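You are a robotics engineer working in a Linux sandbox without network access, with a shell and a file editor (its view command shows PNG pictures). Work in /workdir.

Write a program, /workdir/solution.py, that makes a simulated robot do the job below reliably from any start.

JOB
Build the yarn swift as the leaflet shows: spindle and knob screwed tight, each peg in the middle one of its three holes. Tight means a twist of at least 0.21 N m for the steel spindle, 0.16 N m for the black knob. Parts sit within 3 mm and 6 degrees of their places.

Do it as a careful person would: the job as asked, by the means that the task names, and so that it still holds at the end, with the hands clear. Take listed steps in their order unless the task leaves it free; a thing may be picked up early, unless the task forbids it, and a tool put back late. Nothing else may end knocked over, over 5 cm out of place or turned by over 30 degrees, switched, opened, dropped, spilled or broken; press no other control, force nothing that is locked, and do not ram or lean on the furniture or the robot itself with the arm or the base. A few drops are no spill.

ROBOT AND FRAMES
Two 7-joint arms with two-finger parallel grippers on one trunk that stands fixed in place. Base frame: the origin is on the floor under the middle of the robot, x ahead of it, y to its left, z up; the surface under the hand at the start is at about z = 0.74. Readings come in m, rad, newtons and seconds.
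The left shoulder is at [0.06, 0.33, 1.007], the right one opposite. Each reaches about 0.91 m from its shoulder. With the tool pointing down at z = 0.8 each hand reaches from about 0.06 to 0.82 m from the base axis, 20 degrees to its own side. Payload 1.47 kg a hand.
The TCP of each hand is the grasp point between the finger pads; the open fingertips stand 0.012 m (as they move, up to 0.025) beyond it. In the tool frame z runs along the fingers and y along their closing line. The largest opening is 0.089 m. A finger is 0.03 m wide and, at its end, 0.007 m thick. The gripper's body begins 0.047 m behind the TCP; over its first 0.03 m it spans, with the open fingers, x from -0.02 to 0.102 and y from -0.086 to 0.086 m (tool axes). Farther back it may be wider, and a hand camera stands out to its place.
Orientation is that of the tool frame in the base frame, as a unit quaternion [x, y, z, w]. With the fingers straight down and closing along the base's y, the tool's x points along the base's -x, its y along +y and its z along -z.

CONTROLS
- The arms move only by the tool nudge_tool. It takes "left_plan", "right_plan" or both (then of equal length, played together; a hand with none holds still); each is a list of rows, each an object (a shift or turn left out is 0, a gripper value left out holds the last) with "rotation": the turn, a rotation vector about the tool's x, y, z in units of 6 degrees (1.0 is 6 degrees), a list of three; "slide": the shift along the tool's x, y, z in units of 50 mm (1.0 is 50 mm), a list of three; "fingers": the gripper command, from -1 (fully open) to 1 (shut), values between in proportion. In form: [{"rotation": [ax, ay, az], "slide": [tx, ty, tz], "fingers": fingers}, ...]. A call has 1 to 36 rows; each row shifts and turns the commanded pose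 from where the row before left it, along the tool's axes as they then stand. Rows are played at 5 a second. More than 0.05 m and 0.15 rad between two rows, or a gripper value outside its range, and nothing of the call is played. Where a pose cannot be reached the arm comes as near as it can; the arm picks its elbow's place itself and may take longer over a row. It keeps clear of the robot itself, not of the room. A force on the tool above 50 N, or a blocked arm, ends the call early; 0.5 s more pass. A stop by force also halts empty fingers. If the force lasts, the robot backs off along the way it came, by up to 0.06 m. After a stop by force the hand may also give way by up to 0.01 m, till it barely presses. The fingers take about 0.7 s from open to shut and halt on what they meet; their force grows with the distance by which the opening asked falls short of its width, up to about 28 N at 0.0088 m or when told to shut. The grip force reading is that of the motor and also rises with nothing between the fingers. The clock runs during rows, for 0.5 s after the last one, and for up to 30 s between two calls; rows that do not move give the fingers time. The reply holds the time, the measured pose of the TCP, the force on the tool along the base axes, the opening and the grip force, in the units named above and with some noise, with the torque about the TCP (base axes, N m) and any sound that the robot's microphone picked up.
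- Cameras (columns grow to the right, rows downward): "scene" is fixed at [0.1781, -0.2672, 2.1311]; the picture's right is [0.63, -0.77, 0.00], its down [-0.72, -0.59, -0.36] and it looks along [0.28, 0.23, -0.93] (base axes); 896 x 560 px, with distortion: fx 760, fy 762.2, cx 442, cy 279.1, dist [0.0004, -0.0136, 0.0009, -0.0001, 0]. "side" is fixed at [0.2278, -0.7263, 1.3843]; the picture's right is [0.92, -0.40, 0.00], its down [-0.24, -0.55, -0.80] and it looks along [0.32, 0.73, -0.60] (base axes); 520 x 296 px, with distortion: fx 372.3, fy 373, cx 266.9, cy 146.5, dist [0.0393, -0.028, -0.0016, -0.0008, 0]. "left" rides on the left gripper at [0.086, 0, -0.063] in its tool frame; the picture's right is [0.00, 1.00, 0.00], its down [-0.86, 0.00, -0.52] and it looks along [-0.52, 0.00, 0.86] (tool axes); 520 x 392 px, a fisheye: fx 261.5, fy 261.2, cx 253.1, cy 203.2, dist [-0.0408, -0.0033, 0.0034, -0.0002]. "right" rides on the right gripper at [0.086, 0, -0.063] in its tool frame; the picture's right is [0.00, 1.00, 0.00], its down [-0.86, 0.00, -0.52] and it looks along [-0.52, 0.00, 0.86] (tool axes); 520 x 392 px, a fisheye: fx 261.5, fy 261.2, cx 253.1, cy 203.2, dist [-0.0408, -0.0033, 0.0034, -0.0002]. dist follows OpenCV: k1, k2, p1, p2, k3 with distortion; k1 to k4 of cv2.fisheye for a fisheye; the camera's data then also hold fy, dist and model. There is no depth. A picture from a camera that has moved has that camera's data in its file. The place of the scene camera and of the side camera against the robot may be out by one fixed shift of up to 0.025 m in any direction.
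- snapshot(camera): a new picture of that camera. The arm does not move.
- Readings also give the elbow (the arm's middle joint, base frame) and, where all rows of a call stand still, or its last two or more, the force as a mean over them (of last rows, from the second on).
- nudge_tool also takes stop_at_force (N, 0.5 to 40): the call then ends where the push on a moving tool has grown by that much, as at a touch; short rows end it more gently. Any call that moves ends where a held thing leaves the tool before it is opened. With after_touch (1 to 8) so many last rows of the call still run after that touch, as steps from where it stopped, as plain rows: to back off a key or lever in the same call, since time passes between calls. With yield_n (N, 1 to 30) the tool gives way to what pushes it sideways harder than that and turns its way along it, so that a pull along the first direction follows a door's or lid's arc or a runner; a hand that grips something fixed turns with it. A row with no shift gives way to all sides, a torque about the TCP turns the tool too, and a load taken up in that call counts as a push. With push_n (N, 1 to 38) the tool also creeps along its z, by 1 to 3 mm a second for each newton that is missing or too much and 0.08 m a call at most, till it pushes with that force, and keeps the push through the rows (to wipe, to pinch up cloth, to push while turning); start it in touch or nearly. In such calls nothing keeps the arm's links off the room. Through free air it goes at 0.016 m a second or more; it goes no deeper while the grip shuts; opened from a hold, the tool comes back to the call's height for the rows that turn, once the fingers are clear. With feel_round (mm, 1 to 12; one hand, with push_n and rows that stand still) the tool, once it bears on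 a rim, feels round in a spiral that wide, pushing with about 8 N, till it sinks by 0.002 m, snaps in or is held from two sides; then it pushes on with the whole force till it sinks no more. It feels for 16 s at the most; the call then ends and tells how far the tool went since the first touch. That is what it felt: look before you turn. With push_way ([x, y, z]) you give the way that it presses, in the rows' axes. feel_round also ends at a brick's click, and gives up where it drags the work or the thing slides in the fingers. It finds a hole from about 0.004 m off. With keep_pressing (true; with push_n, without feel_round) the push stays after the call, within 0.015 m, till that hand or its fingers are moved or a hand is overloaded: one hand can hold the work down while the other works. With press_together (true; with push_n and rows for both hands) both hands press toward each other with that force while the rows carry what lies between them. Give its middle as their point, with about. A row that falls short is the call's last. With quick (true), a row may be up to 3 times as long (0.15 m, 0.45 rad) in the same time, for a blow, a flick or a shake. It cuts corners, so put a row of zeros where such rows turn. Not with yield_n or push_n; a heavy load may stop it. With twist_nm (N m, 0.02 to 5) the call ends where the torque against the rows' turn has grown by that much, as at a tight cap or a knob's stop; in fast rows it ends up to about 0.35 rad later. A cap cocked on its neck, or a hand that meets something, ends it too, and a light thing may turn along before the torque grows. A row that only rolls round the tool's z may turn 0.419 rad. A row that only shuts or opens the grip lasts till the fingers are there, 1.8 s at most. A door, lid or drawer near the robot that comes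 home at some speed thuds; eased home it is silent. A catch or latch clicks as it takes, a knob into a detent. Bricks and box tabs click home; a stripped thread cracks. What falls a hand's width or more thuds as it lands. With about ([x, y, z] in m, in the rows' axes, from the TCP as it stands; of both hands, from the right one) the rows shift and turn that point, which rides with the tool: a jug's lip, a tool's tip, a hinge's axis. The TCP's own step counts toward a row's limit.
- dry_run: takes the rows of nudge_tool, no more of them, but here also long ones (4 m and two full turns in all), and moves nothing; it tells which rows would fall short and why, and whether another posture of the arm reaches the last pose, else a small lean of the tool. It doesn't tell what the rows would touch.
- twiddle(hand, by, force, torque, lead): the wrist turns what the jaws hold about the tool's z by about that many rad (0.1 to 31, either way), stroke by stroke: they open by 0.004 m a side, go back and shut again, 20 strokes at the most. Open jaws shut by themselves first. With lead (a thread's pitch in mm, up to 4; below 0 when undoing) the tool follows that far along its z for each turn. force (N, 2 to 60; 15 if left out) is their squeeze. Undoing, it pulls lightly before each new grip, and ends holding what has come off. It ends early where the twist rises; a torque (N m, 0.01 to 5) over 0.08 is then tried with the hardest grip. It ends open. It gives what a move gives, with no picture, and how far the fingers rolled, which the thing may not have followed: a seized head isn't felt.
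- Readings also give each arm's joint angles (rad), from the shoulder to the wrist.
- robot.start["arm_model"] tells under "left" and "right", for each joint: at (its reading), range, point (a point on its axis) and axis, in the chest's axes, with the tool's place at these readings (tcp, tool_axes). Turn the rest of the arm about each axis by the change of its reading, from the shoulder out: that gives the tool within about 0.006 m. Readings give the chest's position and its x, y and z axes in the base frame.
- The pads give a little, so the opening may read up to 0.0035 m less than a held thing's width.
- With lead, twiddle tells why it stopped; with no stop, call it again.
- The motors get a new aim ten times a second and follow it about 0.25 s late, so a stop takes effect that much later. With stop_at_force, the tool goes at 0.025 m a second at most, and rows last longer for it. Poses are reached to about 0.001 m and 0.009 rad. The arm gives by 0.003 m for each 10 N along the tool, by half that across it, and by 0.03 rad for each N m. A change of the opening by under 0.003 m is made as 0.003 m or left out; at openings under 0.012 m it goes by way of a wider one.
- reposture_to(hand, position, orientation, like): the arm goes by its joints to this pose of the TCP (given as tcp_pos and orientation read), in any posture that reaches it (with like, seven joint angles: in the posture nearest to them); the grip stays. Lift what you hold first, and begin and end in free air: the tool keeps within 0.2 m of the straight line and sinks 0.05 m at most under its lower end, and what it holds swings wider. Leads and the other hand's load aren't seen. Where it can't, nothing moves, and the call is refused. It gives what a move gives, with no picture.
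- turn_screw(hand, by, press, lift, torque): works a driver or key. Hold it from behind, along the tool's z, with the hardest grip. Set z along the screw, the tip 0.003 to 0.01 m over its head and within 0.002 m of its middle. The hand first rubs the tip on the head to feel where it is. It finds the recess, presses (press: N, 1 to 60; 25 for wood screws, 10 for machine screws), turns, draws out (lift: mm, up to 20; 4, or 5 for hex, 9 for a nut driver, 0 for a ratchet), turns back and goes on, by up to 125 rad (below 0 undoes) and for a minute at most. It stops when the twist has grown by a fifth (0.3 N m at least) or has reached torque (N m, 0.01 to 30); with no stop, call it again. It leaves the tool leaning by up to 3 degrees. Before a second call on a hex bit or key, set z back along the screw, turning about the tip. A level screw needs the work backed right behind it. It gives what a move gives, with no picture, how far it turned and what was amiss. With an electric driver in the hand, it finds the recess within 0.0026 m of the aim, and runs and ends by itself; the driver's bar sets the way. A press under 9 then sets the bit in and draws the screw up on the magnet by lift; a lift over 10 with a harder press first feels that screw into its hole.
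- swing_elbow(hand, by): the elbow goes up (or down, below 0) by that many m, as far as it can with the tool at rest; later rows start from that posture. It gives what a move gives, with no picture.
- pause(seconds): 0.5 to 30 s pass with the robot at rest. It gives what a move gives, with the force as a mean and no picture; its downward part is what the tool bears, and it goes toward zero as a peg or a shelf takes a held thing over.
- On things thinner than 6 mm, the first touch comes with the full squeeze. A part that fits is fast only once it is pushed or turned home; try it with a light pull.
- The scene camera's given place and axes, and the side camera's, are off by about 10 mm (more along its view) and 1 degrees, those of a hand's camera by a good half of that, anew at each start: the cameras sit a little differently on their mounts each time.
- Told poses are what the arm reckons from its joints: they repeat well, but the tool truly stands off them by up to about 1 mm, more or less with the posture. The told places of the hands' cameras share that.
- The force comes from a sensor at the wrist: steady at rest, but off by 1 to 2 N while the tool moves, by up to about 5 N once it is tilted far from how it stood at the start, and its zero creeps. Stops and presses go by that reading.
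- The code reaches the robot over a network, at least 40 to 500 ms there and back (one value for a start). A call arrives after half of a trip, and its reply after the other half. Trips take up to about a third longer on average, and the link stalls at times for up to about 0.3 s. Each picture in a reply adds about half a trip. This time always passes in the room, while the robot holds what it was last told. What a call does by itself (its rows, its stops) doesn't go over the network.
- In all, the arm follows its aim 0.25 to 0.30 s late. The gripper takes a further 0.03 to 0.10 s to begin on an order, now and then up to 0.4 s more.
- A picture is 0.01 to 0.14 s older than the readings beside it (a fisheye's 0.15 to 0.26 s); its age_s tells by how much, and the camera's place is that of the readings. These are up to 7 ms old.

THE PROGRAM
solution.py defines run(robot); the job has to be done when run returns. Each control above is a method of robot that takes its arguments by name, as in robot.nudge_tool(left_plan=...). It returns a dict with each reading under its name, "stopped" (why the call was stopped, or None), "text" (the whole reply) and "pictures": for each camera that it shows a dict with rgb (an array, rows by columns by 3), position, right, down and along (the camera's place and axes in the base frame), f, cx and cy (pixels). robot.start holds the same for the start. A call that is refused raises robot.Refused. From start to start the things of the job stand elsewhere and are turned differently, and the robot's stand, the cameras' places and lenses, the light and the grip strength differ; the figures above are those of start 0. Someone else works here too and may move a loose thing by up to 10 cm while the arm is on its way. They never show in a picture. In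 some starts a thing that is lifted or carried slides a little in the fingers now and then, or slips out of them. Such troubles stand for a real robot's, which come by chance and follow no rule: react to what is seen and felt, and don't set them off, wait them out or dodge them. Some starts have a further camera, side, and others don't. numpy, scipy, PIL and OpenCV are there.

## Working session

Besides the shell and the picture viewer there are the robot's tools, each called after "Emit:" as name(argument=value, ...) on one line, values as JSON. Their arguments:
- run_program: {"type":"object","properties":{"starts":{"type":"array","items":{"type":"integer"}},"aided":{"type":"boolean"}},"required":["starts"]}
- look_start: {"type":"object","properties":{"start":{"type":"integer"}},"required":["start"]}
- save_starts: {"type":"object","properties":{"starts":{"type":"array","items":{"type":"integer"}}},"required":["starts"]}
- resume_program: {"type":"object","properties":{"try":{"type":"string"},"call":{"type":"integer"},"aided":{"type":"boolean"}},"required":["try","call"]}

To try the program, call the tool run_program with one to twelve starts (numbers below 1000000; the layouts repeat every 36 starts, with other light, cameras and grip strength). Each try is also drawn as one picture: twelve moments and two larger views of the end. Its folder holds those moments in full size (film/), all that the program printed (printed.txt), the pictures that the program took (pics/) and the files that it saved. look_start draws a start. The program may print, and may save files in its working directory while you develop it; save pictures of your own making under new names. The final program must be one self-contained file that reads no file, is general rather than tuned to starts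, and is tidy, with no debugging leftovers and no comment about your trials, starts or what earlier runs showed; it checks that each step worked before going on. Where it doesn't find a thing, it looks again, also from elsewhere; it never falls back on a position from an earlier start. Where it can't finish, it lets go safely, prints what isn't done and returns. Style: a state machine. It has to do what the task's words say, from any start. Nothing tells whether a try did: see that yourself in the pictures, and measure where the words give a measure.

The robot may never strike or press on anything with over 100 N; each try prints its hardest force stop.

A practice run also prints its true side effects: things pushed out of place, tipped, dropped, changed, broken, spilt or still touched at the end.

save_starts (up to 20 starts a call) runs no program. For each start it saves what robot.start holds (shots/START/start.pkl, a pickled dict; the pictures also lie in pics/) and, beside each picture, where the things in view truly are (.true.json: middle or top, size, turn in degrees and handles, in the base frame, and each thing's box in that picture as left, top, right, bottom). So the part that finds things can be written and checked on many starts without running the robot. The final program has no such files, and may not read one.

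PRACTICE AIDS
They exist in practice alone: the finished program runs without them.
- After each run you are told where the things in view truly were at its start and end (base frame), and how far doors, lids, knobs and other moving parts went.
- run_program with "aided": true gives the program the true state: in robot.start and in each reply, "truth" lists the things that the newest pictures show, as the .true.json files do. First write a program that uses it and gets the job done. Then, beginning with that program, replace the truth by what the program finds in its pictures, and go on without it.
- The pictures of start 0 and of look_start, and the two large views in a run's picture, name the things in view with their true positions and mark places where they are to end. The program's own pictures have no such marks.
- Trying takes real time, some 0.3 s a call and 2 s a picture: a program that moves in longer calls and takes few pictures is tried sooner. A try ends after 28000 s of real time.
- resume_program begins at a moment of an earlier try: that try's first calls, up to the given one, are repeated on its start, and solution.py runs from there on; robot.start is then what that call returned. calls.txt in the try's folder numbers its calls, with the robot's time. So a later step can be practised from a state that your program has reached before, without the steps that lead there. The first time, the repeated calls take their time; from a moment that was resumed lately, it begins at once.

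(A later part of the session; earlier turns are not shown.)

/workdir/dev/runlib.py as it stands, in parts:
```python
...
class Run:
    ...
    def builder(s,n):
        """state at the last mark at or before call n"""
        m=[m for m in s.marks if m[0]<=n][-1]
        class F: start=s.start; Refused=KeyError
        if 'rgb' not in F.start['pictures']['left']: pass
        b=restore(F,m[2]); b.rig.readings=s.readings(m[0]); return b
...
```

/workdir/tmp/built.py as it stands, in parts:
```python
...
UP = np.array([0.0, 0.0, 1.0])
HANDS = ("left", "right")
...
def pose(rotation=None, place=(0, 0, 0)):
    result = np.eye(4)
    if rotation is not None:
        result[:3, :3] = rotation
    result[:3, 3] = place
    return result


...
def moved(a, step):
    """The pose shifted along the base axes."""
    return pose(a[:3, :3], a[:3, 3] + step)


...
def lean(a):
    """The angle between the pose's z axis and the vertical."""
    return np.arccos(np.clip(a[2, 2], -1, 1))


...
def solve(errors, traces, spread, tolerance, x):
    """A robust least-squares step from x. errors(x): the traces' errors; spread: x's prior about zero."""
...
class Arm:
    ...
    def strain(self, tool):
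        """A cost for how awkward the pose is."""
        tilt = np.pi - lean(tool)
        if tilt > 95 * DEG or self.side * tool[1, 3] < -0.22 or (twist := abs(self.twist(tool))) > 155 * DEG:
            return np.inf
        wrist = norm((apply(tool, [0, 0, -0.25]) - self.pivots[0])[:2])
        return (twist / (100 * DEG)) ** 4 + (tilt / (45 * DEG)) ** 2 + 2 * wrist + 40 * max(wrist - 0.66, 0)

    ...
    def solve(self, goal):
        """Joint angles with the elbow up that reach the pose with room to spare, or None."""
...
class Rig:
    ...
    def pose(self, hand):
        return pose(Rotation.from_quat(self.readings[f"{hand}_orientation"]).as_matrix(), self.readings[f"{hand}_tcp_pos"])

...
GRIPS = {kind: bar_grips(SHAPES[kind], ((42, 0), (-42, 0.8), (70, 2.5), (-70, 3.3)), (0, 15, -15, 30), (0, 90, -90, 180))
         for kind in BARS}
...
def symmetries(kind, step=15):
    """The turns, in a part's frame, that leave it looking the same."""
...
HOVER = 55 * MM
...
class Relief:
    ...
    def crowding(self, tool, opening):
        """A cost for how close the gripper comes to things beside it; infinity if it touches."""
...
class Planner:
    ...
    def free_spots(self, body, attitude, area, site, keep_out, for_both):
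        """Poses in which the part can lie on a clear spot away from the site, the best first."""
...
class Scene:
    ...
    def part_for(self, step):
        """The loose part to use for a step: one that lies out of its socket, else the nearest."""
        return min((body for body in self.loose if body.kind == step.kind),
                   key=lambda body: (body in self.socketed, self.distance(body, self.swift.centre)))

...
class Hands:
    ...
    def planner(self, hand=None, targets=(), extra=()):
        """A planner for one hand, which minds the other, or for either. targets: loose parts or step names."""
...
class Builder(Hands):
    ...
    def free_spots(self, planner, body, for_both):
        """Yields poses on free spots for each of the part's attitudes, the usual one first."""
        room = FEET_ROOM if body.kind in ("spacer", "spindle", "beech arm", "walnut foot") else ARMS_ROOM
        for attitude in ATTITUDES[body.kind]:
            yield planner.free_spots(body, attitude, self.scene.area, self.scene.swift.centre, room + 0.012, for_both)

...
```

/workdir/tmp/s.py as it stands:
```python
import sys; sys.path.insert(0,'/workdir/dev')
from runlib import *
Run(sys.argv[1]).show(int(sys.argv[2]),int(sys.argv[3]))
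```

```bash
cd /workdir; sed -n '/FETCH beech arm/,$p' runs/028_start20/notes.txt | grep -v -E "stroke|swift \[" | head -190 | cut -c1-150
```

```text
157 t=406 FETCH beech arm
   157 plan right right 1.76 0.38 0.90 58.00
   160 sight beech arm [0.97 0.18 0.00] 1.00 213
   162 grip 27.90 28.00 [0.20 -0.10 0.50]
163 t=426 MOUNT beech arm
   165   ERR beech arm [0.69 1.1 5.9] tilt 3 0.42
   165 load [0.74 -0.09 0.04] [0.00 0.12 0.13] 0.69 95
   165 cross beech foot 0.73 128 153
   165 aim spindle [0.04 0.04 -0.00] 0.97 26
   170 gap 6.75 [0.0 -0.20 0.80]
   172 gap 5.85 [-0.40 -0.30 0.30]
   174 gap 6.15 [-0.50 0.40 0.40]
   176 gap 6.35 [-0.60 -0.50 0.10]
   178 gap 5.95 [-0.10 0.10 0.60]
   180 gap 6.05 [-0.30 0.0 0.10]
   182 gap 6.05 [-0.10 0.10 0.50]
   184 gap 6.25 [-0.20 0.10 0.40]
   186 gap 6.15 [0.20 0.20 1.1]
   188 gap 5.85 [-0.40 -0.60 0.30]
   190 gap 6.15 [-0.70 -0.20 0.60]
   191 MISHAP it does not go home
191 t=473 RECOVER beech arm
192 t=476 SEARCH beech arm
   196 missing []
196 t=483 MOUNT beech arm
   198   ERR beech arm [0.74 1.0 5.9] tilt 3 0.21
   198 load [0.12 0.05 0.03] [-0.01 0.09 -0.01] 0.71 98
   198 cross beech foot 0.75 128 151
   198 aim spindle [-0.01 0.07 -0.00] 0.97 23
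   203 gap 5.97 [-0.20 -0.10 0.70]
   205 gap 5.67 [-0.40 -0.50 0.30]
   207 gap 5.77 [-0.40 0.20 0.40]
   209 gap 5.97 [-0.10 0.30 0.10]
   211 gap 6.07 [0.20 -0.20 0.0]
   213 gap 5.67 [-0.10 0.0 0.20]
   215 gap 5.57 [0.0 0.30 0.30]
   217 gap 5.87 [-0.50 -0.20 0.40]
   219 gap 5.57 [-0.10 0.30 0.30]
   221 gap 5.77 [-0.40 0.0 0.0]
   223 gap 5.57 [-0.30 0.40 0.30]
   224 MISHAP it does not go home
224 t=530 RECOVER beech arm
225 t=533 SEARCH beech arm
   229 missing []
229 t=540 MOUNT beech arm
   231   ERR beech arm [0.31 0.98 5.4] tilt 3 0.36
   231 load [-0.09 -0.06 0.04] [0.00 0.23 0.03] 0.73 100
   231 cross beech foot 0.74 127 151
   231 aim spindle [0.12 0.07 0.00] 0.98 24
   236 gap 5.81 [-0.40 0.10 0.40]
   238 gap 5.41 [-0.20 0.10 0.0]
   240 gap 5.61 [-0.20 0.40 0.10]
   242 gap 5.31 [-0.10 0.30 0.10]
   244 gap 5.81 [0.0 -0.40 0.30]
   246 gap 5.11 [-0.40 0.30 -0.10]
   248 gap 5.91 [0.10 0.50 -0.10]
   250 gap 6.11 [-0.30 0.10 0.40]
   252 gap 5.11 [0.20 -0.20 0.70]
   254 gap 5.21 [-0.40 -0.30 0.20]
   256 gap 5.81 [0.0 1.1 0.10]
   257 MISHAP it does not go home
257 t=586 RECOVER beech arm
258 t=589 SEARCH beech arm
   262 missing []
262 t=596 SET_DOWN beech arm
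   264   ERR beech arm [0.91 0.92 4.6] tilt 2 0.27
   264 load [-0.22 -0.25 0.03] [0.04 0.16 0.14] 0.71 110
   266 put 3.19
267 t=609 FETCH beech arm
   267 plan right right 1.66 0.00 0.90 58.00
   269 sight beech arm [-0.23 0.16 0.00] 1.00 197
   271 grip 27.90 27.30 [0.20 0.10 -0.10]
272 t=620 MOUNT beech arm
   274 slid? 0.37 68 [-0.81 -0.28 -0.03] 0.84 113
   274 load [-0.21 -0.19 9.1] [-0.01 -6.6 0.13] 0.84 113
   274 cross beech foot 0.92 144 151
   274 aim spindle [0.08 -0.04 0.00] 0.97 37
   277 gap 0.00 [-0.60 -0.60 0.60]
278 t=635 CHECK beech arm
   279 cross beech arm 0.99 151 152
   279 cross beech foot 0.98 204 207
   279 check beech arm [-0.04 0.10 -0.05] 0.99 151 152
279 t=635 FETCH walnut arm
   279 plan left left 1.86 0.00 1.39 58.00
   282 sight walnut arm [0.50 0.16 -0.00] 1.00 180
   284 grip 27.90 28.70 [0.0 -0.50 -0.60]
285 t=652 MOUNT walnut arm
   287 load [-0.18 0.11 0.04] [-0.01 0.21 -0.13] 1.00 136
   287 cross beech arm 0.99 202 204
   287 cross beech foot 0.98 91 93
   287 aim spindle [0.09 -0.93 -0.00] 0.96 32
   290 gap -0.59 [0.0 0.40 -0.20]
291 t=668 CHECK walnut arm
   292 cross beech arm 1.00 365 365
   292 cross beech foot 0.98 154 155
   292 check walnut arm [-0.06 0.12 -1.1] 1.00 135 135
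292 t=668 FETCH upper ring
   292 plan right right 2.02 2.08 1.93 56.50
   295 sight ring [-0.86 -1.4 -0.00] 1.00 54
   297 grip 24.80 28.50 [-0.40 0.10 0.0]
298 t=690 MOUNT upper ring
   300 slid? 0.30 12 [-0.08 -0.13 -0.02] 0.45 13
   300 load [-0.06 -0.07 0.30] [-0.01 -2.6 -0.00] 0.45 13
   300 MISHAP the ring is askew in the fingers
300 t=693 RECOVER upper ring
301 t=695 SEARCH upper ring
   305 missing []
   309 measure 0.85 53 62
   309 load [-0.21 -0.15 0.38] [-0.09 -2.7 -0.00] 0.85 53
310 t=715 MOUNT upper ring
   312 slid? 0.33 8 [-0.29 -0.03 -0.01] 0.35 8
   312 load [0.05 0.05 -0.37] [-0.00 0.41 0.00] 0.35 8
   312 cross beech arm 0.93 378 395
   312 cross beech foot 0.93 118 124
   312 aim spindle [-1.0 -1.0 0.00] 0.90 10
   316 gap 18.25 [-0.90 -0.10 -0.20]
   318 gap 18.95 [-0.50 0.30 0.20]
   320 gap -0.45 [0.10 0.70 0.20]
321 t=737 CHECK upper ring
   322 cross beech arm 0.87 360 390
   322 cross beech foot 0.88 133 144
   322 check upper ring [0.0 0.0 0.0] 0.00 0 0
322 t=737 FETCH knob
   322 regrasp knob right 7.31 [0.44 0.15]
   324 sight knob [0.97 -1.1 0.00] 1.00 32
   328 grip 29.50 28.20 [-0.40 0.10 0.0]
   331 load [-1.2 -0.03 -0.02] [0.00 0.04 0.00] 1.00 20
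   333 put -0.86
334 t=778 FETCH knob
   334 plan left left 0.91 0.00 2.92 60.00
   338 sight knob [0.34 -0.06 -0.00] 0.93 42
   340 grip 30.10 28.00 [0.60 0.10 -0.50]
341 t=801 MOUNT knob
   343   ERR knob [0.62 2.8 -0.22] tilt 1 0.46
   343 load [0.25 -0.14 0.02] [0.02 0.14 -0.00] 0.70 18
   343 cross beech arm 0.94 391 405
   343 cross beech foot 0.78 110 127
   343 aim spindle [0.36 0.30 -0.00] 1.00 16
   348 gap -0.83 [1.5 -0.80 -3.7]
365 t=889 CHECK knob
   366 cross beech arm 0.97 421 430
   366 cross beech foot 0.43 62 118
   366   ERR knob [0.40 1.9 0.0] tilt 0 0.00
   366 check knob [0.26 -0.86 -1.4] 0.99 43 44
366 t=889 TURN_ARMS knob
   366 turn beech arm right 1.07 15.08
   369 cross beech arm 0.87 143 154
   369 cross beech foot 0.89 89 96
   371 grip 27.90 27.90 [1.3 -1.0 0.0]
   372 turned [-0.90 0.40 0.60]
   374 cross beech arm 0.85 152 166
   374 cross beech foot 0.88 85 95
374 t=909 TIGHTEN knob
   374 tighten plan 4.57 35
   377 cross beech arm 0.98 453 458
   377 cross beech foot 1.00 88 89
   380 grip 38.10 28.20 [3.6 0.30 -0.40]
   382 cross beech arm 0.90 433 459
   382 cross beech foot 0.82 98 108
   385 grip 29.50 28.00 [0.50 -0.80 0.60]
   387 torque 0.20 -0.02 45.01 foot=-92 spin=-99 knob=-13
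   389 grip 28.80 27.80 [1.0 -1.2 0.50]
   391 torque 0.29 -0.02 20.14 foot=-93 spin=-112 knob=-32
   393 grip 30.10 27.60 [0.30 0.20 0.0]
   395 torque 0.29 -0.02 20.86 foot=-93 spin=-116 knob=-35
398 t=975 FETCH peg 2
   398 plan left left 2.07 0.00 0.95 44.00
   400 sight block [-0.50 0.70 -0.00] 1.00 125
   402 grip 13.60 28.00 [0.60 -0.10 -0.80]
403 t=988 MOUNT peg 2
   405 cross beech arm 0.80 178 210
   405 cross beech foot 0.99 93 94
   406 REFUSED nudge_tool row 1 steps farther than a row can; nothing moved
   406 MISHAP nudge_tool was refused: row 1 steps farther than a row can; nothing moved
406 t=993 RECOVER peg 2
409 t=1001 SEARCH peg 2
   413 missing []
   417 measure 0.85 43 50
   417   ERR peg [0.05 4.2 -1.8] tilt 0 1.85
   417 load [3.6 -1.8 1.4] [-0.78 -1.4 -0.02] 0.85 43
418 t=1023 MOUNT peg 2
   420 cross beech arm 0.86 144 152
   420 cross beech foot 0.99 98 99
   422 grip 27.90 27.60 [-0.50 0.20 0.0]
   424   ERR peg [4.6 -0.85 -2.2] tilt 2 0.18
   424 load [1.3 0.38 0.04] [0.09 -0.16 -0.00] 0.72 20
   424 cross beech arm 1.00 214 214
   424 cross beech foot 1.00 78 78
   424 aim walnut arm [0.26 -0.27 -0.00] 1.00 69
   429 gap 12.29 [0.80 0.20 -0.40]
```

```bash
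cd /workdir; sed -n '/^418 t=/,$p' runs/028_start20/notes.txt | head -60 | cut -c1-150; python3 tmp/s.py 028_start20 403 407;  python3 tmp/s.py 028_start20 423 445
```

```text
418 t=1023 MOUNT peg 2
   420 cross beech arm 0.86 144 152
   420 cross beech foot 0.99 98 99
   420 swift [-0.28 0.06 0.0] [4.4 94.3 35.9 126.0]
   422 grip 27.90 27.60 [-0.50 0.20 0.0]
   424   ERR peg [4.6 -0.85 -2.2] tilt 2 0.18
   424 load [1.3 0.38 0.04] [0.09 -0.16 -0.00] 0.72 20
   424 cross beech arm 1.00 214 214
   424 cross beech foot 1.00 78 78
   424 swift [0.26 1.0 0.0] [4.1 94.0 35.9 125.9]
   424 aim walnut arm [0.26 -0.27 -0.00] 1.00 69
   429 gap 12.29 [0.80 0.20 -0.40]
   431 !! heard: thud
   432 touch -7.20
   434 press 12 [-0.15 -0.67 -3.5] -2.20 [1.1 0.0 -1.1] [0.30 0.70 1.7]
   437 touch -6.40
439 t=1072 CHECK peg 2
   440 cross beech arm 0.98 278 280
   440 cross beech foot 1.00 82 82
   440 swift [-0.18 0.13 0.0] [4.2 94.1 35.9 125.9]
   440   ERR peg [-83.9 -267.4 111.3] tilt 89 0.00
   440 check peg 2 [-0.10 -0.13 -0.00] 0.08 3 26
   440 MISHAP the peg 2 is not at its place
440 t=1072 RECOVER peg 2
445 t=1088 SEARCH peg 2
   449 find peg [489.3 269.5 747.5] 88.80
   449 missing []
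449 t=1097 FETCH peg 2
   449 MISHAP there is no way to grip the peg
449 t=1097 RECOVER peg 2
451 t=1105 SEARCH peg 2
   456 missing []
456 t=1119 FETCH peg 2
   456 MISHAP there is no way to grip the peg
456 t=1119 RECOVER peg 2
458 t=1126 SEARCH peg 2
   463 missing []
463 t=1140 FETCH peg 2
   463 MISHAP there is no way to grip the peg
463 t=1140 RECOVER peg 2
465 t=1147 SEARCH peg 2
   470 missing []
470 t=1160 FETCH peg 2
   470 MISHAP there is no way to grip the peg
470 t=1160 RECOVER peg 2
472 t=1168 SEARCH peg 2
   477 missing []
477 t=1181 FETCH peg 2
   477 MISHAP there is no way to grip the peg
477 t=1181 RECOVER peg 2
479 t=1188 SEARCH peg 2
   484 missing []
484 t=1201 FETCH peg 2
   484 MISHAP there is no way to grip the peg
484 t=1201 RECOVER peg 2
486 t=1209 SEARCH peg 2
   491 missing []
491 t=1222 FETCH peg 2
   491 MISHAP there is no way to grip the peg
491 t=1222 RECOVER peg 2
403 nudge l 4 {} t988.4 [583.5 221.2 840.7] F [0.7, -0.2, -1.3] M [0.05, 0.13, -0.01] w13.6 
404 nudge r 16 {} t993.0 [ 580.2 -181.9  899.5] F [-0.3, 0.2, 0.0] M [-0.03, -0.04, 0.0] w58.0 
405 snap right
406 nudge_tool row 1 steps farther than a row can; nothing moved
407 nudge l 1 {'stop_at_force': 6} t995.2 [583.6 221.3 840.5] F [0.6, -0.1, -1.3] M [0.03, 0.13, -0.01] w13.6 
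423 nudge l 18 {} t1038.3 [402.3   0.7 919.9] F [1.1, -0.1, -1.2] M [0.03, 0.19, -0.01] w13.6 
424 snap left
425 nudge l 1 {} t1040.1 [401.7   2.5 912.9] F [1.2, 0.0, -0.9] M [0.02, 0.21, -0.01] w13.6 
426 nudge l 3 {} t1041.5 [402.7   3.2 899.4] F [0.9, 0.1, -1.0] M [0.01, 0.18, -0.01] w13.6 
427 nudge l 3 {} t1043.0 [402.2   2.5 900.4] F [0.8, 0.1, -1.2] M [0.01, 0.16, -0.01] w13.6 
428 nudge l 3 {} t1044.4 [402.7   3.  899.2] F [0.9, 0.3, -1.2] M [-0.02, 0.16, 0.0] w13.6 
429 nudge l 21 {'stop_at_force': 8} t1047.2 [401.8   2.  892.1] F [0.8, 0.2, -0.4] M [0.01, 0.17, 0.01] w13.6 stopped in row 10 (left hand): the force on the tool changed by as much as was asked; the commanded pose now lies on the row's line, as far along as the tool got
430 nudge l 3 {} t1048.9 [407.1  -0.3 891.3] F [0.8, 0.3, -1.1] M [-0.01, 0.16, 0.0] w26.4 
431 nudge r 2 {} t1050.1 [ 557.9 -208.9  843.7] F [-0.2, -0.3, 1.0] M [0.13, 0.05, 0.01] w27.9 
432 nudge l 18 {'stop_at_force': 3.0} t1054.6 [407.6  -0.8 858.3] F [1.0, 0.3, -0.9] M [-0.01, 0.18, 0.0] w26.4 
433 nudge l 1 {} t1055.8 [407.6  -0.7 858.4] F [1.0, 0.1, -0.8] M [0.01, 0.18, 0.01] w0.0 
434 nudge l 5 {'stop_at_force': 38} t1057.7 [406.9  -1.3 862. ] F [1.1, 0.0, -1.1] M [0.03, 0.19, 0.01] w0.0 
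435 nudge l 7 {} t1060.1 [406.9   0.2 891.2] F [0.7, -0.1, -1.2] M [0.04, 0.15, -0.01] w26.0 
436 nudge r 3 {} t1061.6 [ 558.4 -209.2  842.5] F [-0.7, 0.7, -0.1] M [-0.19, -0.18, -0.02] w27.9 
437 nudge l 18 {'stop_at_force': 3.0} t1066.1 [407.6  -0.4 859.1] F [0.9, 0.1, -1.0] M [0.03, 0.17, 0.0] w26.0 
438 nudge l 10 {} t1069.2 [407.8  -0.5 949.2] F [0.8, 0.0, -1.6] M [0.02, 0.16, 0.0] w40.0 
439 nudge r 9 {} t1072.2 [ 558.3 -209.3  903.2] F [-0.4, 0.4, -0.5] M [-0.05, -0.06, -0.01] w49.6 
440 snap left
441 nudge r 9 {} t1075.6 [ 558.2 -209.2  962.6] F [-0.2, 0.1, -0.1] M [-0.02, -0.02, -0.01] w49.6 
442 nudge l 9 {} t1078.4 [ 407.5   -0.8 1009.4] F [0.9, -0.1, -1.1] M [0.06, 0.17, 0.0] w44.0 
443 nudge l 14 {} t1082.1 [ 379.2  440.5 1030.9] F [0.8, -0.2, -1.4] M [0.06, 0.16, 0.01] w44.0 
444 repos l 0 {} t1084.6 [ 379.9  440.  1030.1] F [0.6, -0.2, -1.2] M [0.07, 0.13, 0.01] w44.0 
445 nudge r 10 {} t1087.5 [ 380.2 -440.5 1030.2] F [-0.2, 0.5, -0.5] M [-0.06, -0.02, 0.0] w49.6 
```

```bash
cd /workdir; grep -B22 -A14 "MISHAP" runs/028_start1/notes.txt | cut -c1-130; echo =======; grep -B22 -A14 "MISHAP" runs/028_start2/notes.txt | cut -c1-130
```

```text
   178 check beech arm [-0.05 0.02 -0.18] 1.00 133 133
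178 t=493 FETCH walnut arm
   178 plan right right 1.14 0.00 1.42 58.00
   181 sight walnut arm [0.70 -0.79 -0.00] 1.00 191
   183 grip 28.10 27.80 [0.10 -0.30 0.20]
184 t=513 MOUNT walnut arm
   186 load [-0.17 0.05 0.04] [0.00 -0.04 -0.01] 0.98 138
   186 cross beech arm 1.00 208 209
   186 cross beech foot 0.99 82 83
   186 swift [-0.60 -0.12 0.0] [35.2 126.7 80.4]
   186 aim spindle [0.47 0.65 0.00] 0.87 35
   191 gap 27.19 [0.40 -0.40 -0.80]
   193 gap 27.79 [0.30 -0.40 0.40]
   195 gap 4.29 [0.20 -0.70 0.70]
   197 gap 3.99 [0.10 0.20 0.30]
   199 gap 3.69 [0.20 -0.90 0.60]
   201 gap 3.79 [-0.60 -0.30 0.10]
   203 gap 4.29 [0.20 -0.30 0.80]
   205 gap 4.09 [-0.50 0.20 0.20]
   207 gap 3.69 [0.30 -1.0 0.80]
   209 gap 3.99 [-0.80 -0.60 0.60]
   211 gap 3.89 [0.20 0.0 0.80]
   212 MISHAP it does not go home
212 t=564 RECOVER walnut arm
213 t=567 SEARCH walnut arm
   217 missing []
217 t=575 MOUNT walnut arm
   219 slid? 0.38 67 [0.30 -0.03 -0.03] 0.81 123
   219 load [-0.29 0.06 7.8] [0.00 -5.7 -0.08] 0.81 123
   219 cross beech arm 1.00 213 213
   219 cross beech foot 0.99 89 90
   219 swift [-0.70 0.23 0.0] [35.4 126.9 80.3]
   219 aim spindle [0.62 -0.15 -0.00] 0.87 35
   224 gap 6.58 [0.20 -0.30 -0.70]
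   226 gap 6.68 [0.20 -0.40 -0.60]
   228 gap -1.12 [0.50 -0.40 0.50]
229 t=601 CHECK walnut arm
--
   281 cross beech foot 0.96 85 89
   281 swift [-0.10 -1.4 0.0] [45.9 137.2 89.5 -179.3]
281 t=758 TIGHTEN knob
   281 tighten plan 4.31 28
   283 cross beech arm 0.96 455 466
   283 cross beech foot 0.95 90 92
   283 swift [0.25 2.0 0.0] [46.5 137.7 89.7 -179.1]
   286 grip 38.10 27.90 [-0.30 0.60 -0.70]
   288 cross beech arm 0.88 419 448
   288 cross beech foot 0.91 98 105
   288 swift [-0.63 -0.34 0.0] [45.7 137.2 89.3 -179.3]
   290 grip 28.50 27.40 [0.50 -0.30 0.30]
   292 torque 0.22 0.00 45.40 foot=-43 spin=-14 knob=175
   294 grip 29.60 27.80 [1.4 -0.60 0.20]
   296 torque 0.29 0.00 15.94 foot=-43 spin=-22 knob=167
   298 grip 30.00 27.40 [-0.80 -0.30 0.60]
   300 torque 0.29 0.00 19.16 foot=-43 spin=-25 knob=164
303 t=820 TURN_ARMS peg 1
   303 turn walnut arm right 1.32 25.68
   306 cross beech arm 0.09 13 122
   306 cross beech foot 0.76 71 82
   306 swift [0.0 0.0 0.0] [45.7 137.2 89.3 -179.3]
   306 MISHAP the swift is not where it was
306 t=830 RECOVER peg 1
308 t=838 SEARCH peg 1
   313 cross beech arm 0.71 476 591
   313 cross beech foot 0.97 214 219
   313 missing []
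313 t=854 TURN_ARMS peg 1
   313 turn walnut arm right 1.39 32.75
   316 cross beech arm 0.94 116 120
   316 cross beech foot 0.96 81 84
   316 swift [-0.71 -1.2 0.0] [50.2 141.0 82.3 172.3]
   318 grip 28.10 27.60 [0.40 -0.40 0.40]
   319 turned [-0.30 0.50 0.60]
   321 cross beech arm 0.93 107 113
   321 cross beech foot 0.96 81 84
=======
   87 load [5.1 -0.83 0.16] [-1.2 0.23 0.00] 0.75 79
   92 grip 7.90 27.90 [-0.80 -0.80 -1.0]
   95 measure 0.65 92 128
   95   ERR spindle [0.31 3.9 -2.8] tilt 49 48.13
   95 load [-0.21 -0.34 -2.0] [0.87 -2.7 0.02] 0.65 92
96 t=253 MOUNT spindle
   98   ERR spindle [0.01 0.48 -4.5] tilt 4 0.36
   98 load [-0.90 0.19 -0.02] [0.02 -0.05 0.00] 0.89 47
   98 cross beech foot 0.99 174 176
   98 swift [-0.01 -0.45 0.0] [70.2 160.3]
   98 aim walnut foot [0.07 0.03 -0.00] 0.93 71
   103 gap 9.70 [0.40 -0.90 0.30]
   105 gap 9.80 [0.50 -0.50 0.20]
   107 gap 9.70 [0.10 -0.70 0.10]
   109 gap 9.50 [0.60 -0.50 -0.10]
   111 gap 9.30 [0.30 -0.50 0.10]
   113 gap 9.90 [0.0 -0.90 0.50]
   115 gap 9.40 [0.20 -0.90 -0.10]
   117 gap 9.60 [-0.10 -0.80 0.10]
   119 gap 9.60 [0.20 -0.40 0.0]
   121 gap 9.50 [0.0 -0.90 0.10]
   123 gap 9.40 [-0.20 -0.60 -0.10]
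   124 MISHAP it does not go home
124 t=306 RECOVER spindle
125 t=308 SEARCH spindle
   129 missing []
   133 measure 0.88 125 135
   133 load [2.5 -0.33 -4.3] [-0.35 2.2 -0.03] 0.88 125
134 t=333 MOUNT spindle
   136   ERR spindle [-2.2 2.4 -0.11] tilt 3 0.22
   136 load [0.30 0.09 0.01] [0.06 -0.15 0.00] 0.96 50
   136 cross beech foot 0.99 175 177
   136 swift [-0.06 0.16 0.0] [70.2 160.2]
   136 aim walnut foot [0.04 0.00 -0.00] 0.97 72
   140 gap 0.78 [-0.20 -0.40 -0.60]
   141 stroke 4.57 [0.32 3.2 -8.1] [-0.20 -0.80 -0.10] 0.02 False
   143 stroke 9.81 [0.22 -0.99 -2.7] [0.80 -2.0 2.5] -0.02 False
```

```bash
cd /workdir; cat > dev/t50.py <<'E'
import sys; sys.path.insert(0,'/workdir/dev')
from runlib import *
for run,kind in (('028_start14','walnut foot'),('028_start20','peg')):
    R=Run(run); m=[m for m in R.marks if m[1]=='FETCH'][-1]; b=R.builder(m[0]); print(run,m[0],b.step.name,b.scene.area)
    body=b.scene.part_for(b.step); print(body.middle)
    pl=b.planner(targets=[body])
    for hand in HANDS:
        arm=pl.arms[hand]
        for g in GRIPS[kind]:
            for v in symmetries(kind):
                tool=body.pose@v@g.tool
                if lean(tool)<np.pi/2+0.3: continue
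                s=arm.strain(tool)
                if np.isfinite(s): print(hand,'cost %.1f strain %.1f'%(g.cost,s),'tilt %.0f'%np.degrees(np.pi-lean(tool)),tool[:3,3].round(3),'shut',pl.bare.crowding(tool,g.width),'open',[pl.full.crowding(tool,g.width+p) for p in (0.022,0.008)],'ik',arm.solve(tool) is not None,arm.solve(moved(tool,HOVER*UP)) is not None)
    print([len(s) for s in b.free_spots(pl,body,True)])
E
python3 dev/t50.py | cut -c1-160 | head -90
```

```text
028_start14 115 walnut foot [[ 0.345 -0.393]
 [ 0.823  0.618]]
[ 0.796 -0.278  0.753]
left cost 2.5 strain 11.7 tilt 0 [ 0.789 -0.208  0.767] shut 0.0 open [1.0, 4.0] ik False False
left cost 2.9 strain 13.9 tilt 15 [ 0.79  -0.214  0.77 ] shut 0.3 open [2.0, 4.0] ik False False
left cost 2.9 strain 9.9 tilt 15 [ 0.789 -0.202  0.77 ] shut 0.0 open [1.0, 4.0] ik False False
left cost 3.2 strain 16.2 tilt 30 [ 0.791 -0.22   0.771] shut 0.3 open [inf, inf] ik False False
left cost 3.3 strain 14.7 tilt 0 [ 0.789 -0.208  0.767] shut 0.0 open [1.0, 4.0] ik False False
left cost 3.7 strain 12.8 tilt 15 [ 0.789 -0.202  0.77 ] shut 0.0 open [1.0, 4.0] ik False False
left cost 3.7 strain 16.9 tilt 15 [ 0.79  -0.214  0.77 ] shut 0.3 open [2.0, 4.0] ik False False
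left cost 4.0 strain 11.5 tilt 30 [ 0.788 -0.196  0.771] shut 0.0 open [1.0, 4.0] ik False False
right cost 0.0 strain 5.3 tilt 0 [ 0.792 -0.236  0.767] shut 0.0 open [4.0, 4.0] ik False False
right cost 0.0 strain 5.5 tilt 0 [ 0.8   -0.319  0.767] shut 0.0 open [1.0, 8.0] ik False False
right cost 0.4 strain 5.4 tilt 15 [ 0.793 -0.242  0.77 ] shut 0.3 open [8.0, 4.0] ik False False
right cost 0.4 strain 5.5 tilt 15 [ 0.799 -0.313  0.77 ] shut 1.0 open [8.0, 4.0] ik False False
right cost 0.4 strain 5.7 tilt 15 [ 0.791 -0.23   0.77 ] shut 0.0 open [1.0, 4.0] ik False False
right cost 0.4 strain 6.0 tilt 15 [ 0.801 -0.326  0.77 ] shut 0.0 open [1.0, 8.0] ik False False
right cost 0.8 strain 6.1 tilt 30 [ 0.793 -0.248  0.771] shut 1.0 open [inf, inf] ik False False
right cost 0.8 strain 6.0 tilt 30 [ 0.799 -0.307  0.771] shut 1.0 open [inf, inf] ik False False
right cost 0.8 strain 5.2 tilt 0 [ 0.792 -0.236  0.767] shut 0.0 open [4.0, 4.0] ik False False
right cost 0.8 strain 5.2 tilt 0 [ 0.8   -0.319  0.767] shut 0.0 open [1.0, 8.0] ik False False
right cost 1.2 strain 5.5 tilt 15 [ 0.791 -0.23   0.77 ] shut 0.0 open [1.0, 4.0] ik False False
right cost 1.2 strain 5.7 tilt 15 [ 0.801 -0.326  0.77 ] shut 0.0 open [1.0, 8.0] ik False False
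right cost 1.2 strain 5.4 tilt 15 [ 0.793 -0.242  0.77 ] shut 0.3 open [8.0, 4.0] ik False False
right cost 1.2 strain 5.2 tilt 15 [ 0.799 -0.313  0.77 ] shut 1.0 open [8.0, 4.0] ik False False
right cost 1.6 strain 6.3 tilt 30 [ 0.791 -0.224  0.771] shut 0.0 open [2.0, 4.0] ik False False
right cost 1.6 strain 6.6 tilt 30 [ 0.801 -0.331  0.771] shut 0.0 open [1.0, 8.0] ik False False
right cost 2.5 strain 5.4 tilt 0 [ 0.789 -0.208  0.767] shut 0.0 open [1.0, 4.0] ik False False
right cost 2.5 strain 5.7 tilt 0 [ 0.803 -0.347  0.767] shut 0.0 open [1.0, 4.0] ik False False
right cost 2.9 strain 5.5 tilt 15 [ 0.79  -0.214  0.77 ] shut 0.3 open [2.0, 4.0] ik False False
right cost 2.9 strain 5.6 tilt 15 [ 0.802 -0.341  0.77 ] shut 0.0 open [1.0, 4.0] ik False False
right cost 2.9 strain 5.9 tilt 15 [ 0.789 -0.202  0.77 ] shut 0.0 open [1.0, 4.0] ik False False
right cost 2.9 strain 6.3 tilt 15 [ 0.803 -0.353  0.77 ] shut 0.0 open [1.0, 4.0] ik False False
right cost 3.2 strain 6.0 tilt 30 [ 0.791 -0.22   0.771] shut 0.3 open [inf, inf] ik False False
right cost 3.2 strain 5.9 tilt 30 [ 0.802 -0.335  0.771] shut 0.3 open [inf, inf] ik False False
right cost 3.3 strain 5.2 tilt 0 [ 0.789 -0.208  0.767] shut 0.0 open [1.0, 4.0] ik False False
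right cost 3.3 strain 5.3 tilt 0 [ 0.803 -0.347  0.767] shut 0.0 open [1.0, 4.0] ik False False
right cost 3.7 strain 5.6 tilt 15 [ 0.789 -0.202  0.77 ] shut 0.0 open [1.0, 4.0] ik False False
right cost 3.7 strain 5.9 tilt 15 [ 0.803 -0.353  0.77 ] shut 0.0 open [1.0, 4.0] ik False False
right cost 3.7 strain 5.3 tilt 15 [ 0.79  -0.214  0.77 ] shut 0.3 open [2.0, 4.0] ik False False
right cost 3.7 strain 5.2 tilt 15 [ 0.802 -0.341  0.77 ] shut 0.0 open [1.0, 4.0] ik False False
right cost 4.0 strain 6.5 tilt 30 [ 0.788 -0.196  0.771] shut 0.0 open [1.0, 4.0] ik False False
right cost 4.0 strain 6.9 tilt 30 [ 0.804 -0.359  0.771] shut 0.0 open [1.0, 4.0] ik False False
[6, 6, 6]
028_start20 498 peg 2 [[ 0.377 -0.282]
 [ 0.894  0.618]]
[0.49  0.269 0.748]
left cost 0.7 strain 2.7 tilt 60 [0.465 0.29  0.757] shut inf open [inf, inf] ik True True
left cost 0.7 strain 1.9 tilt 45 [0.464 0.286 0.762] shut inf open [inf, inf] ik True True
left cost 0.7 strain 1.3 tilt 30 [0.464 0.282 0.765] shut inf open [inf, inf] ik True True
left cost 0.7 strain 0.9 tilt 15 [0.463 0.277 0.767] shut inf open [inf, inf] ik True True
left cost 0.7 strain 0.8 tilt 1 [0.463 0.272 0.768] shut inf open [inf, inf] ik True True
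left cost 0.7 strain 0.9 tilt 15 [0.462 0.266 0.767] shut inf open [inf, inf] ik True True
left cost 0.7 strain 1.3 tilt 30 [0.462 0.261 0.765] shut inf open [inf, inf] ik True True
left cost 0.7 strain 1.9 tilt 45 [0.461 0.257 0.762] shut inf open [inf, inf] ik True True
left cost 0.7 strain 2.7 tilt 60 [0.461 0.253 0.757] shut inf open [inf, inf] ik True True
left cost 1.7 strain 2.7 tilt 60 [0.494 0.287 0.758] shut inf open [inf, inf] ik True True
left cost 1.7 strain 1.9 tilt 45 [0.494 0.283 0.762] shut inf open [inf, inf] ik True True
left cost 1.7 strain 1.3 tilt 30 [0.493 0.279 0.766] shut inf open [inf, inf] ik True True
left cost 1.7 strain 1.0 tilt 15 [0.493 0.274 0.768] shut inf open [inf, inf] ik True True
left cost 1.7 strain 0.9 tilt 1 [0.492 0.268 0.769] shut inf open [inf, inf] ik True True
left cost 1.7 strain 1.0 tilt 15 [0.492 0.263 0.768] shut inf open [inf, inf] ik True True
left cost 1.7 strain 1.4 tilt 30 [0.491 0.258 0.766] shut inf open [inf, inf] ik True True
left cost 1.7 strain 2.0 tilt 45 [0.491 0.254 0.762] shut inf open [inf, inf] ik True True
left cost 1.7 strain 2.8 tilt 60 [0.491 0.25  0.758] shut inf open [inf, inf] ik True True
[96]
```

```bash
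cd /workdir; ls runs | tr '\n' ' '; echo; grep -H -E "left the tool|thud" runs/*/notes.txt | cut -c1-150 | head -40; echo; grep -H "slid?" runs/02[5-8]*/notes.txt | cut -c1-150
```

```text
003_start3 004_start3 005_start3 006_start3 007_start3 008_start3 009_start3 010_start3 011_start3 012_start3 013_start3 014_start0 014_start11 014_start12 014_start2 014_start20 014_start22 014_start25 014_start31 014_start33 014_start34 014_start7 014_start8 015_start0 016_start0 017_start0 018_start0 019_start0 020_start0 021_start0 022_start0 023_start0 024_start0 025_start1 025_start2 025_start3 025_start4 025_start5 025_start7 026_start3 027_start3 028_start1 028_start11 028_start14 028_start2 028_start20 028_start34 028_start5 028_start8 
runs/025_start2/notes.txt:   78 !! stopped in row 4 (left hand): the held thing left the tool; the commanded pose is now the measured one
runs/025_start2/notes.txt:   78 MISHAP stopped in row 4 (left hand): the held thing left the tool; the commanded pose is now the measured one
runs/025_start5/notes.txt:   40 !! heard: thud, thud, thud, thud
runs/025_start7/notes.txt:   217 !! stopped in row 5 (right hand): the held thing left the tool; the commanded pose is now the measured one
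runs/025_start7/notes.txt:   217 MISHAP stopped in row 5 (right hand): the held thing left the tool; the commanded pose is now the measured one
runs/025_start7/notes.txt:   229 !! heard: thud
runs/025_start7/notes.txt:   229 !! stopped in row 7 (right hand): the held thing left the tool; the commanded pose is now the measured one
runs/025_start7/notes.txt:   229 MISHAP stopped in row 7 (right hand): the held thing left the tool; the commanded pose is now the measured one
runs/028_start20/notes.txt:   431 !! heard: thud

runs/025_start1/notes.txt:   59 slid? 0.37 30 [0.65 -0.47 0.00] 1.00 59
runs/025_start2/notes.txt:   135 slid? 0.92 55 [2.8 -0.37 0.03] 0.94 59
runs/025_start2/notes.txt:   168 slid? 0.94 60 [2.6 -0.27 0.03] 0.91 61
runs/025_start2/notes.txt:   286 slid? 1.00 24 [1.6 -0.16 0.02] 1.00 23
runs/025_start2/notes.txt:   563 slid? 0.99 7 [0.04 -0.07 0.00] 1.00 8
runs/025_start2/notes.txt:   597 slid? 1.00 7 [-0.12 -0.11 0.00] 1.00 8
runs/025_start2/notes.txt:   632 slid? 0.92 6 [-0.13 -0.08 0.00] 1.00 8
runs/025_start2/notes.txt:   665 slid? 0.00 0 [-0.00 0.00 0.00] 1.00 6
runs/025_start3/notes.txt:   146 slid? 1.00 29 [2.6 0.01 -0.02] 0.83 26
runs/025_start3/notes.txt:   427 slid? 0.81 11 [0.51 -0.20 0.01] 1.00 15
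runs/025_start3/notes.txt:   461 slid? 0.93 11 [-0.33 -0.06 0.00] 1.00 13
runs/025_start3/notes.txt:   494 slid? 0.82 11 [-0.57 -0.05 -0.01] 1.00 12
runs/025_start4/notes.txt:   1084 slid? 0.82 6 [-0.20 -0.05 -0.00] 1.00 8
runs/025_start4/notes.txt:   1097 slid? 1.00 8 [-0.13 -0.06 -0.00] 1.00 9
runs/025_start4/notes.txt:   1110 slid? 0.96 7 [-0.07 -0.06 0.00] 1.00 9
runs/025_start4/notes.txt:   1144 slid? 1.00 8 [-0.31 -0.07 -0.00] 1.00 8
runs/025_start4/notes.txt:   1176 slid? 1.00 8 [-0.71 -0.04 -0.01] 1.00 8
runs/025_start4/notes.txt:   1208 slid? 1.00 8 [0.21 -0.06 0.00] 1.00 9
runs/025_start7/notes.txt:   758 slid? 1.00 9 [0.11 0.08 0.00] 1.00 10
runs/025_start7/notes.txt:   791 slid? 0.67 7 [-0.28 -0.04 -0.00] 1.00 9
runs/025_start7/notes.txt:   804 slid? 0.80 9 [-0.25 -0.04 -0.00] 1.00 9
runs/025_start7/notes.txt:   817 slid? 0.65 7 [-0.30 -0.04 -0.00] 0.99 8
runs/025_start7/notes.txt:   852 slid? 0.74 9 [-1.1 -0.02 -0.01] 1.00 10
runs/025_start7/notes.txt:   865 slid? 0.74 9 [-1.1 -0.01 -0.01] 1.00 9
runs/025_start7/notes.txt:   879 slid? 0.76 9 [-1.2 -0.01 -0.01] 1.00 9
runs/025_start7/notes.txt:   910 slid? 0.80 9 [-0.77 -0.06 -0.01] 1.00 12
runs/025_start7/notes.txt:   923 slid? 0.93 9 [-0.28 -0.02 -0.01] 1.00 8
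runs/028_start1/notes.txt:   219 slid? 0.38 67 [0.30 -0.03 -0.03] 0.81 123
runs/028_start1/notes.txt:   334 slid? 0.52 5 [0.09 -0.00 0.01] 0.71 10
runs/028_start1/notes.txt:   376 slid? 0.41 3 [-0.39 -0.03 -0.02] 0.79 11
runs/028_start1/notes.txt:   423 slid? 0.47 5 [0.84 -0.04 0.03] 0.71 9
runs/028_start1/notes.txt:   469 slid? 0.33 3 [0.32 -0.06 0.00] 0.81 10
runs/028_start11/notes.txt:   191 slid? 0.79 122 [2.1 0.09 0.03] 0.83 134
runs/028_start11/notes.txt:   368 slid? 0.99 11 [0.52 0.11 0.05] 1.00 16
runs/028_start2/notes.txt:   183 slid? 1.00 35 [-3.4 -0.20 -0.03] 0.96 32
runs/028_start2/notes.txt:   325 slid? 0.79 5 [-0.46 -0.04 -0.00] 0.88 7
runs/028_start2/notes.txt:   370 slid? 0.84 6 [-0.35 -0.05 -0.00] 0.91 7
runs/028_start2/notes.txt:   414 slid? 0.98 7 [-0.44 -0.07 -0.00] 1.00 8
runs/028_start2/notes.txt:   451 slid? 0.99 7 [-0.32 -0.10 -0.00] 1.00 8
runs/028_start20/notes.txt:   274 slid? 0.37 68 [-0.81 -0.28 -0.03] 0.84 113
runs/028_start20/notes.txt:   300 slid? 0.30 12 [-0.08 -0.13 -0.02] 0.45 13
runs/028_start20/notes.txt:   312 slid? 0.33 8 [-0.29 -0.03 -0.01] 0.35 8
runs/028_start34/notes.txt:   126 slid? 0.92 35 [2.1 0.27 0.01] 0.91 35
runs/028_start34/notes.txt:   150 slid? 0.66 32 [-1.7 0.08 -0.02] 0.98 37
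runs/028_start5/notes.txt:   292 slid? 0.74 6 [-0.42 -0.04 -0.00] 0.75 6
runs/028_start5/notes.txt:   338 slid? 0.87 7 [-0.56 -0.08 -0.01] 1.00 6
runs/028_start5/notes.txt:   383 slid? 0.74 7 [-0.59 -0.05 -0.01] 1.00 6
runs/028_start5/notes.txt:   429 slid? 0.70 6 [-0.52 -0.06 -0.01] 0.91 6
runs/028_start8/notes.txt:   306 slid? 0.83 5 [-0.19 -0.07 0.00] 0.73 9
runs/028_start8/notes.txt:   353 slid? 0.85 6 [-0.03 -0.00 0.00] 1.00 6
runs/028_start8/notes.txt:   396 slid? 0.00 0 [-0.67 0.06 -0.00] 0.66 4
runs/028_start8/notes.txt:   442 slid? 0.81 7 [0.48 -0.06 0.04] 0.93 8
```

```bash
cd /workdir; python3 dev/stats.py 028 peck; python3 dev/stats.py 028 press | cut -c1-170; grep -h -A2 "measure" runs/028*/notes.txt | grep -v "^--" | cut -c1-120 | head -60
```

```text
start1 wafo:-0 sp:0 sp:70,70,-0 lori:44,45,-1 bear:-0 waar:27,28,4,4,4,4,4,4,4,4,4 waar:7,7,-1 upri:-0 kn:-0 pe1:6 pe2:-2 pe3:2 pe4:0
start2 wafo:-0 sp:10,10,10,10,9,10,9,10,10,10,9 sp:1 sp:-0 lori:-0 bear:37,37,-0 waar:-0 upri:-0 kn:2 pe1:6 pe2:7 pe3:0 pe4:8
start5 wafo:0 sp:14,0 sp:0 lori:-0 bear:0 waar:0 upri:-0 kn:-0 pe4:10 pe1:5 pe2:9 pe3:7
start8 wafo:0 sp:-1 sp:-0 lori:45,45,-0 bear:36,37,-0 waar:-0 upri:-0 kn:-0 pe1:-1 pe2:8 pe3:-1 pe4:5
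start11 wafo:-0 sp:0 sp:0 lori:0 bear:-0 waar:27,27,-1 upri:-0 kn:2 pe1:-1 pe2:5 pe3:13,13,10 pe4:-2
start14 
start20 wafo:-0 sp:-1 sp:-0 lori:-0 bear:7,6,6,6,6,6,6,6,6,6,6 bear:6,6,6,6,6,6,6,6,6,6,6 bear:6,5,6,5,6,5,6,6,5,5,6 bear:0 waar:-1 upri:18,19,-0 kn:-1 pe2:12
start34 wafo:1 sp:13,14,0
start1 
   pe1 gap 5.60 touch 8.10 press 12[0.67 -0.36 2.1] touch 2.90 press 22[0.47 -0.46 0.90] touch 0.50 
   pe2 gap -2.00 touch 0.80 press 12[0.11 -0.04 0.50] touch 0.60 press 22[0.31 -0.34 0.30] touch 0.90 press 32[0.51 -0.44 0.00] touch 2.10 
   pe3 gap 1.70 touch 1.10 press 12[-0.37 -0.07 0.70] touch 1.20 press 22[0.73 -0.47 0.70] touch 1.40 press 32[0.83 -0.67 0.40] touch 2.80 
   pe4 gap 0.20 touch 1.00 press 12[0.54 -0.43 0.60] touch 0.70 press 22[0.24 -0.23 0.20] touch 0.70 press 32[0.44 -0.53 0.00] touch 2.40
start2 
   pe1 gap 6.40 touch 8.30 press 12[0.38 -0.29 1.1] touch 2.00 press 22[0.68 -0.39 0.60] touch 0.80 press 32[0.88 -0.19 -0.30] touch 1.10 
   pe2 gap 6.90 touch 8.70 press 12[0.31 -0.31 2.9] touch 4.40 press 22[0.61 -0.41 0.30] touch 0.70 press 32[0.21 -0.41 -0.20] touch 0.50 
   pe3 gap 0.40 touch 1.20 press 12[-0.07 -0.41 0.20] touch 0.50 
   pe4 gap 8.00 touch 9.60 press 12[0.95 -0.54 3.2] touch 4.40 press 22[0.75 -0.24 0.40] touch 0.50
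start5 
   pe4 gap 9.80 touch 11.20 press 12[0.55 -0.04 5.1] touch 6.70 press 22[0.75 -0.84 2.6] touch 2.80 press 32[0.55 -1.0 0.50] touch 1.50 
   pe1 gap 5.40 touch 7.90 press 12[0.24 -0.67 1.7] touch 2.60 press 22[0.34 -0.27 1.1] touch 1.90 press 32[0.24 -0.57 1.0] touch 1.60 
   pe2 gap 8.70 touch 10.80 press 12[0.86 -0.30 6.4] touch 8.60 press 22[0.36 -0.90 1.6] touch 2.50 press 32[1.5 -1.1 1.0] touch 2.00 
   pe3 gap 7.10 touch 9.40 press 12[0.44 -0.26 4.2] touch 4.90 press 22[0.54 -0.16 1.3] touch 1.60 press 32[0.34 -1.3 1.4] touch 2.10
start8 
   pe1 gap -1.10 touch 1.00 press 12[0.03 0.08 0.70] touch 1.00 press 22[0.33 0.18 0.40] touch 1.00 press 32[0.63 -0.12 -0.10] touch 2.00 
   pe2 gap 7.90 touch 9.80 press 12[-0.30 -0.74 2.1] touch 3.10 press 22[0.20 -0.54 0.30] touch 0.60 press 32[0.30 -0.94 0.10] touch 1.10 
   pe3 gap -0.80 touch 0.60 press 12[-0.15 -0.46 0.70] touch 1.00 press 22[0.35 -0.56 0.80] touch 1.10 press 32[0.35 -0.86 0.70] touch 2.00 
   pe4 gap 4.70 touch 5.60 press 12[0.10 -0.12 0.40] touch 0.60 press 22[0.00 -0.52 0.50] touch 0.70 press 32[0.30 -0.92 -0.40] touch 1.10
start11 
   pe1 gap -1.42 touch 0.20 press 12[0.68 -0.63 0.10] touch 0.00 
   pe2 gap 5.14 touch 6.00 press 12[0.35 -0.47 0.70] touch 1.00 press 22[0.25 0.23 -0.10] touch 0.20 
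   pe3 gap 13.22 gap 13.02 gap 9.72 touch 10.40 press 12[0.64 -0.11 0.60] touch 1.80 press 22[0.54 -0.71 -0.20] touch 0.60 press 32[0.64 -0.41 -0.40] touch 0.70 
   pe4 gap -1.52 touch -0.10 press 12[0.42 -0.27 -0.10] touch 0.30
start14 
start20 
   pe2  
   pe2 gap 12.29 touch -7.20 press 12[-0.15 -0.67 -3.5] touch -6.40
start34 
   74 measure 0.81 136 154
   74 load [-1.1 -0.17 0.28] [-0.27 -0.51 -0.00] 0.81 136
   79 grip 8.10 27.80 [1.2 -1.9 -0.50]
   82 measure 0.76 122 133
   82 load [0.23 0.06 -0.23] [0.35 -0.37 0.00] 0.76 122
83 t=215 MOUNT spindle
   86 measure 0.94 98 102
   86 load [-2.4 -0.20 0.49] [0.03 0.49 -0.00] 0.94 98
   91 grip 8.00 27.60 [0.70 0.20 -0.60]
   94 measure 0.93 132 137
   94 load [0.13 0.03 -0.90] [0.19 -0.11 0.00] 0.93 132
96 t=216 MOUNT spindle
   87 measure 0.75 79 101
   87   ERR spindle [1.0 4.2 -4.8] tilt 48 49.20
   87 load [5.1 -0.83 0.16] [-1.2 0.23 0.00] 0.75 79
   95 measure 0.65 92 128
   95   ERR spindle [0.31 3.9 -2.8] tilt 49 48.13
   95 load [-0.21 -0.34 -2.0] [0.87 -2.7 0.02] 0.65 92
   133 measure 0.88 125 135
   133 load [2.5 -0.33 -4.3] [-0.35 2.2 -0.03] 0.88 125
134 t=333 MOUNT spindle
   75 measure 0.97 137 141
   75 load [-1.0 0.20 1.3] [0.50 -0.24 -0.02] 0.97 137
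   80 grip 8.10 28.50 [-0.40 0.0 0.40]
   83 measure 0.93 149 154
   83 load [-0.17 0.05 0.18] [-0.19 0.69 0.00] 0.93 149
84 t=196 MOUNT spindle
   309 measure 0.85 53 62
   309 load [-0.21 -0.15 0.38] [-0.09 -2.7 -0.00] 0.85 53
310 t=715 MOUNT upper ring
   417 measure 0.85 43 50
   417   ERR peg [0.05 4.2 -1.8] tilt 0 1.85
   417 load [3.6 -1.8 1.4] [-0.78 -1.4 -0.02] 0.85 43
   89 measure 0.87 113 126
   89   ERR spindle [-0.79 -0.48 -2.4] tilt 35 37.83
   89 load [-1.0 -0.10 2.3] [-0.15 -2.9 -0.00] 0.87 113
   97 measure 0.69 93 113
   97   ERR spindle [0.42 -1.7 -1.8] tilt 35 39.26
   97 load [0.78 0.55 -2.3] [-0.57 -1.5 -0.01] 0.69 93
   123 measure 0.71 99 126
   123 load [-3.1 -0.28 -1.1] [-0.23 -5.4 -0.01] 0.71 99
124 t=282 MOUNT spindle
   87 measure 0.92 146 155
   87 load [-0.84 -0.36 -0.20] [0.64 -0.02 0.00] 0.92 146
   92 grip 7.90 27.50 [-0.60 1.2 0.20]
   95 measure 0.89 122 132
   95 load [1.00 -0.10 -1.4] [-0.08 0.09 0.00] 0.89 122
96 t=246 MOUNT spindle
   90 measure 0.87 165 181
   90   ERR spindle [-0.99 1.8 -1.1] tilt 48 48.62
   90 load [-0.09 0.04 0.26] [-0.04 0.35 0.00] 0.87 165
   98 measure 0.90 133 143
   98 load [0.03 0.15 -0.09] [0.27 -0.37 0.00] 0.90 133
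100 t=247 MOUNT spindle
```

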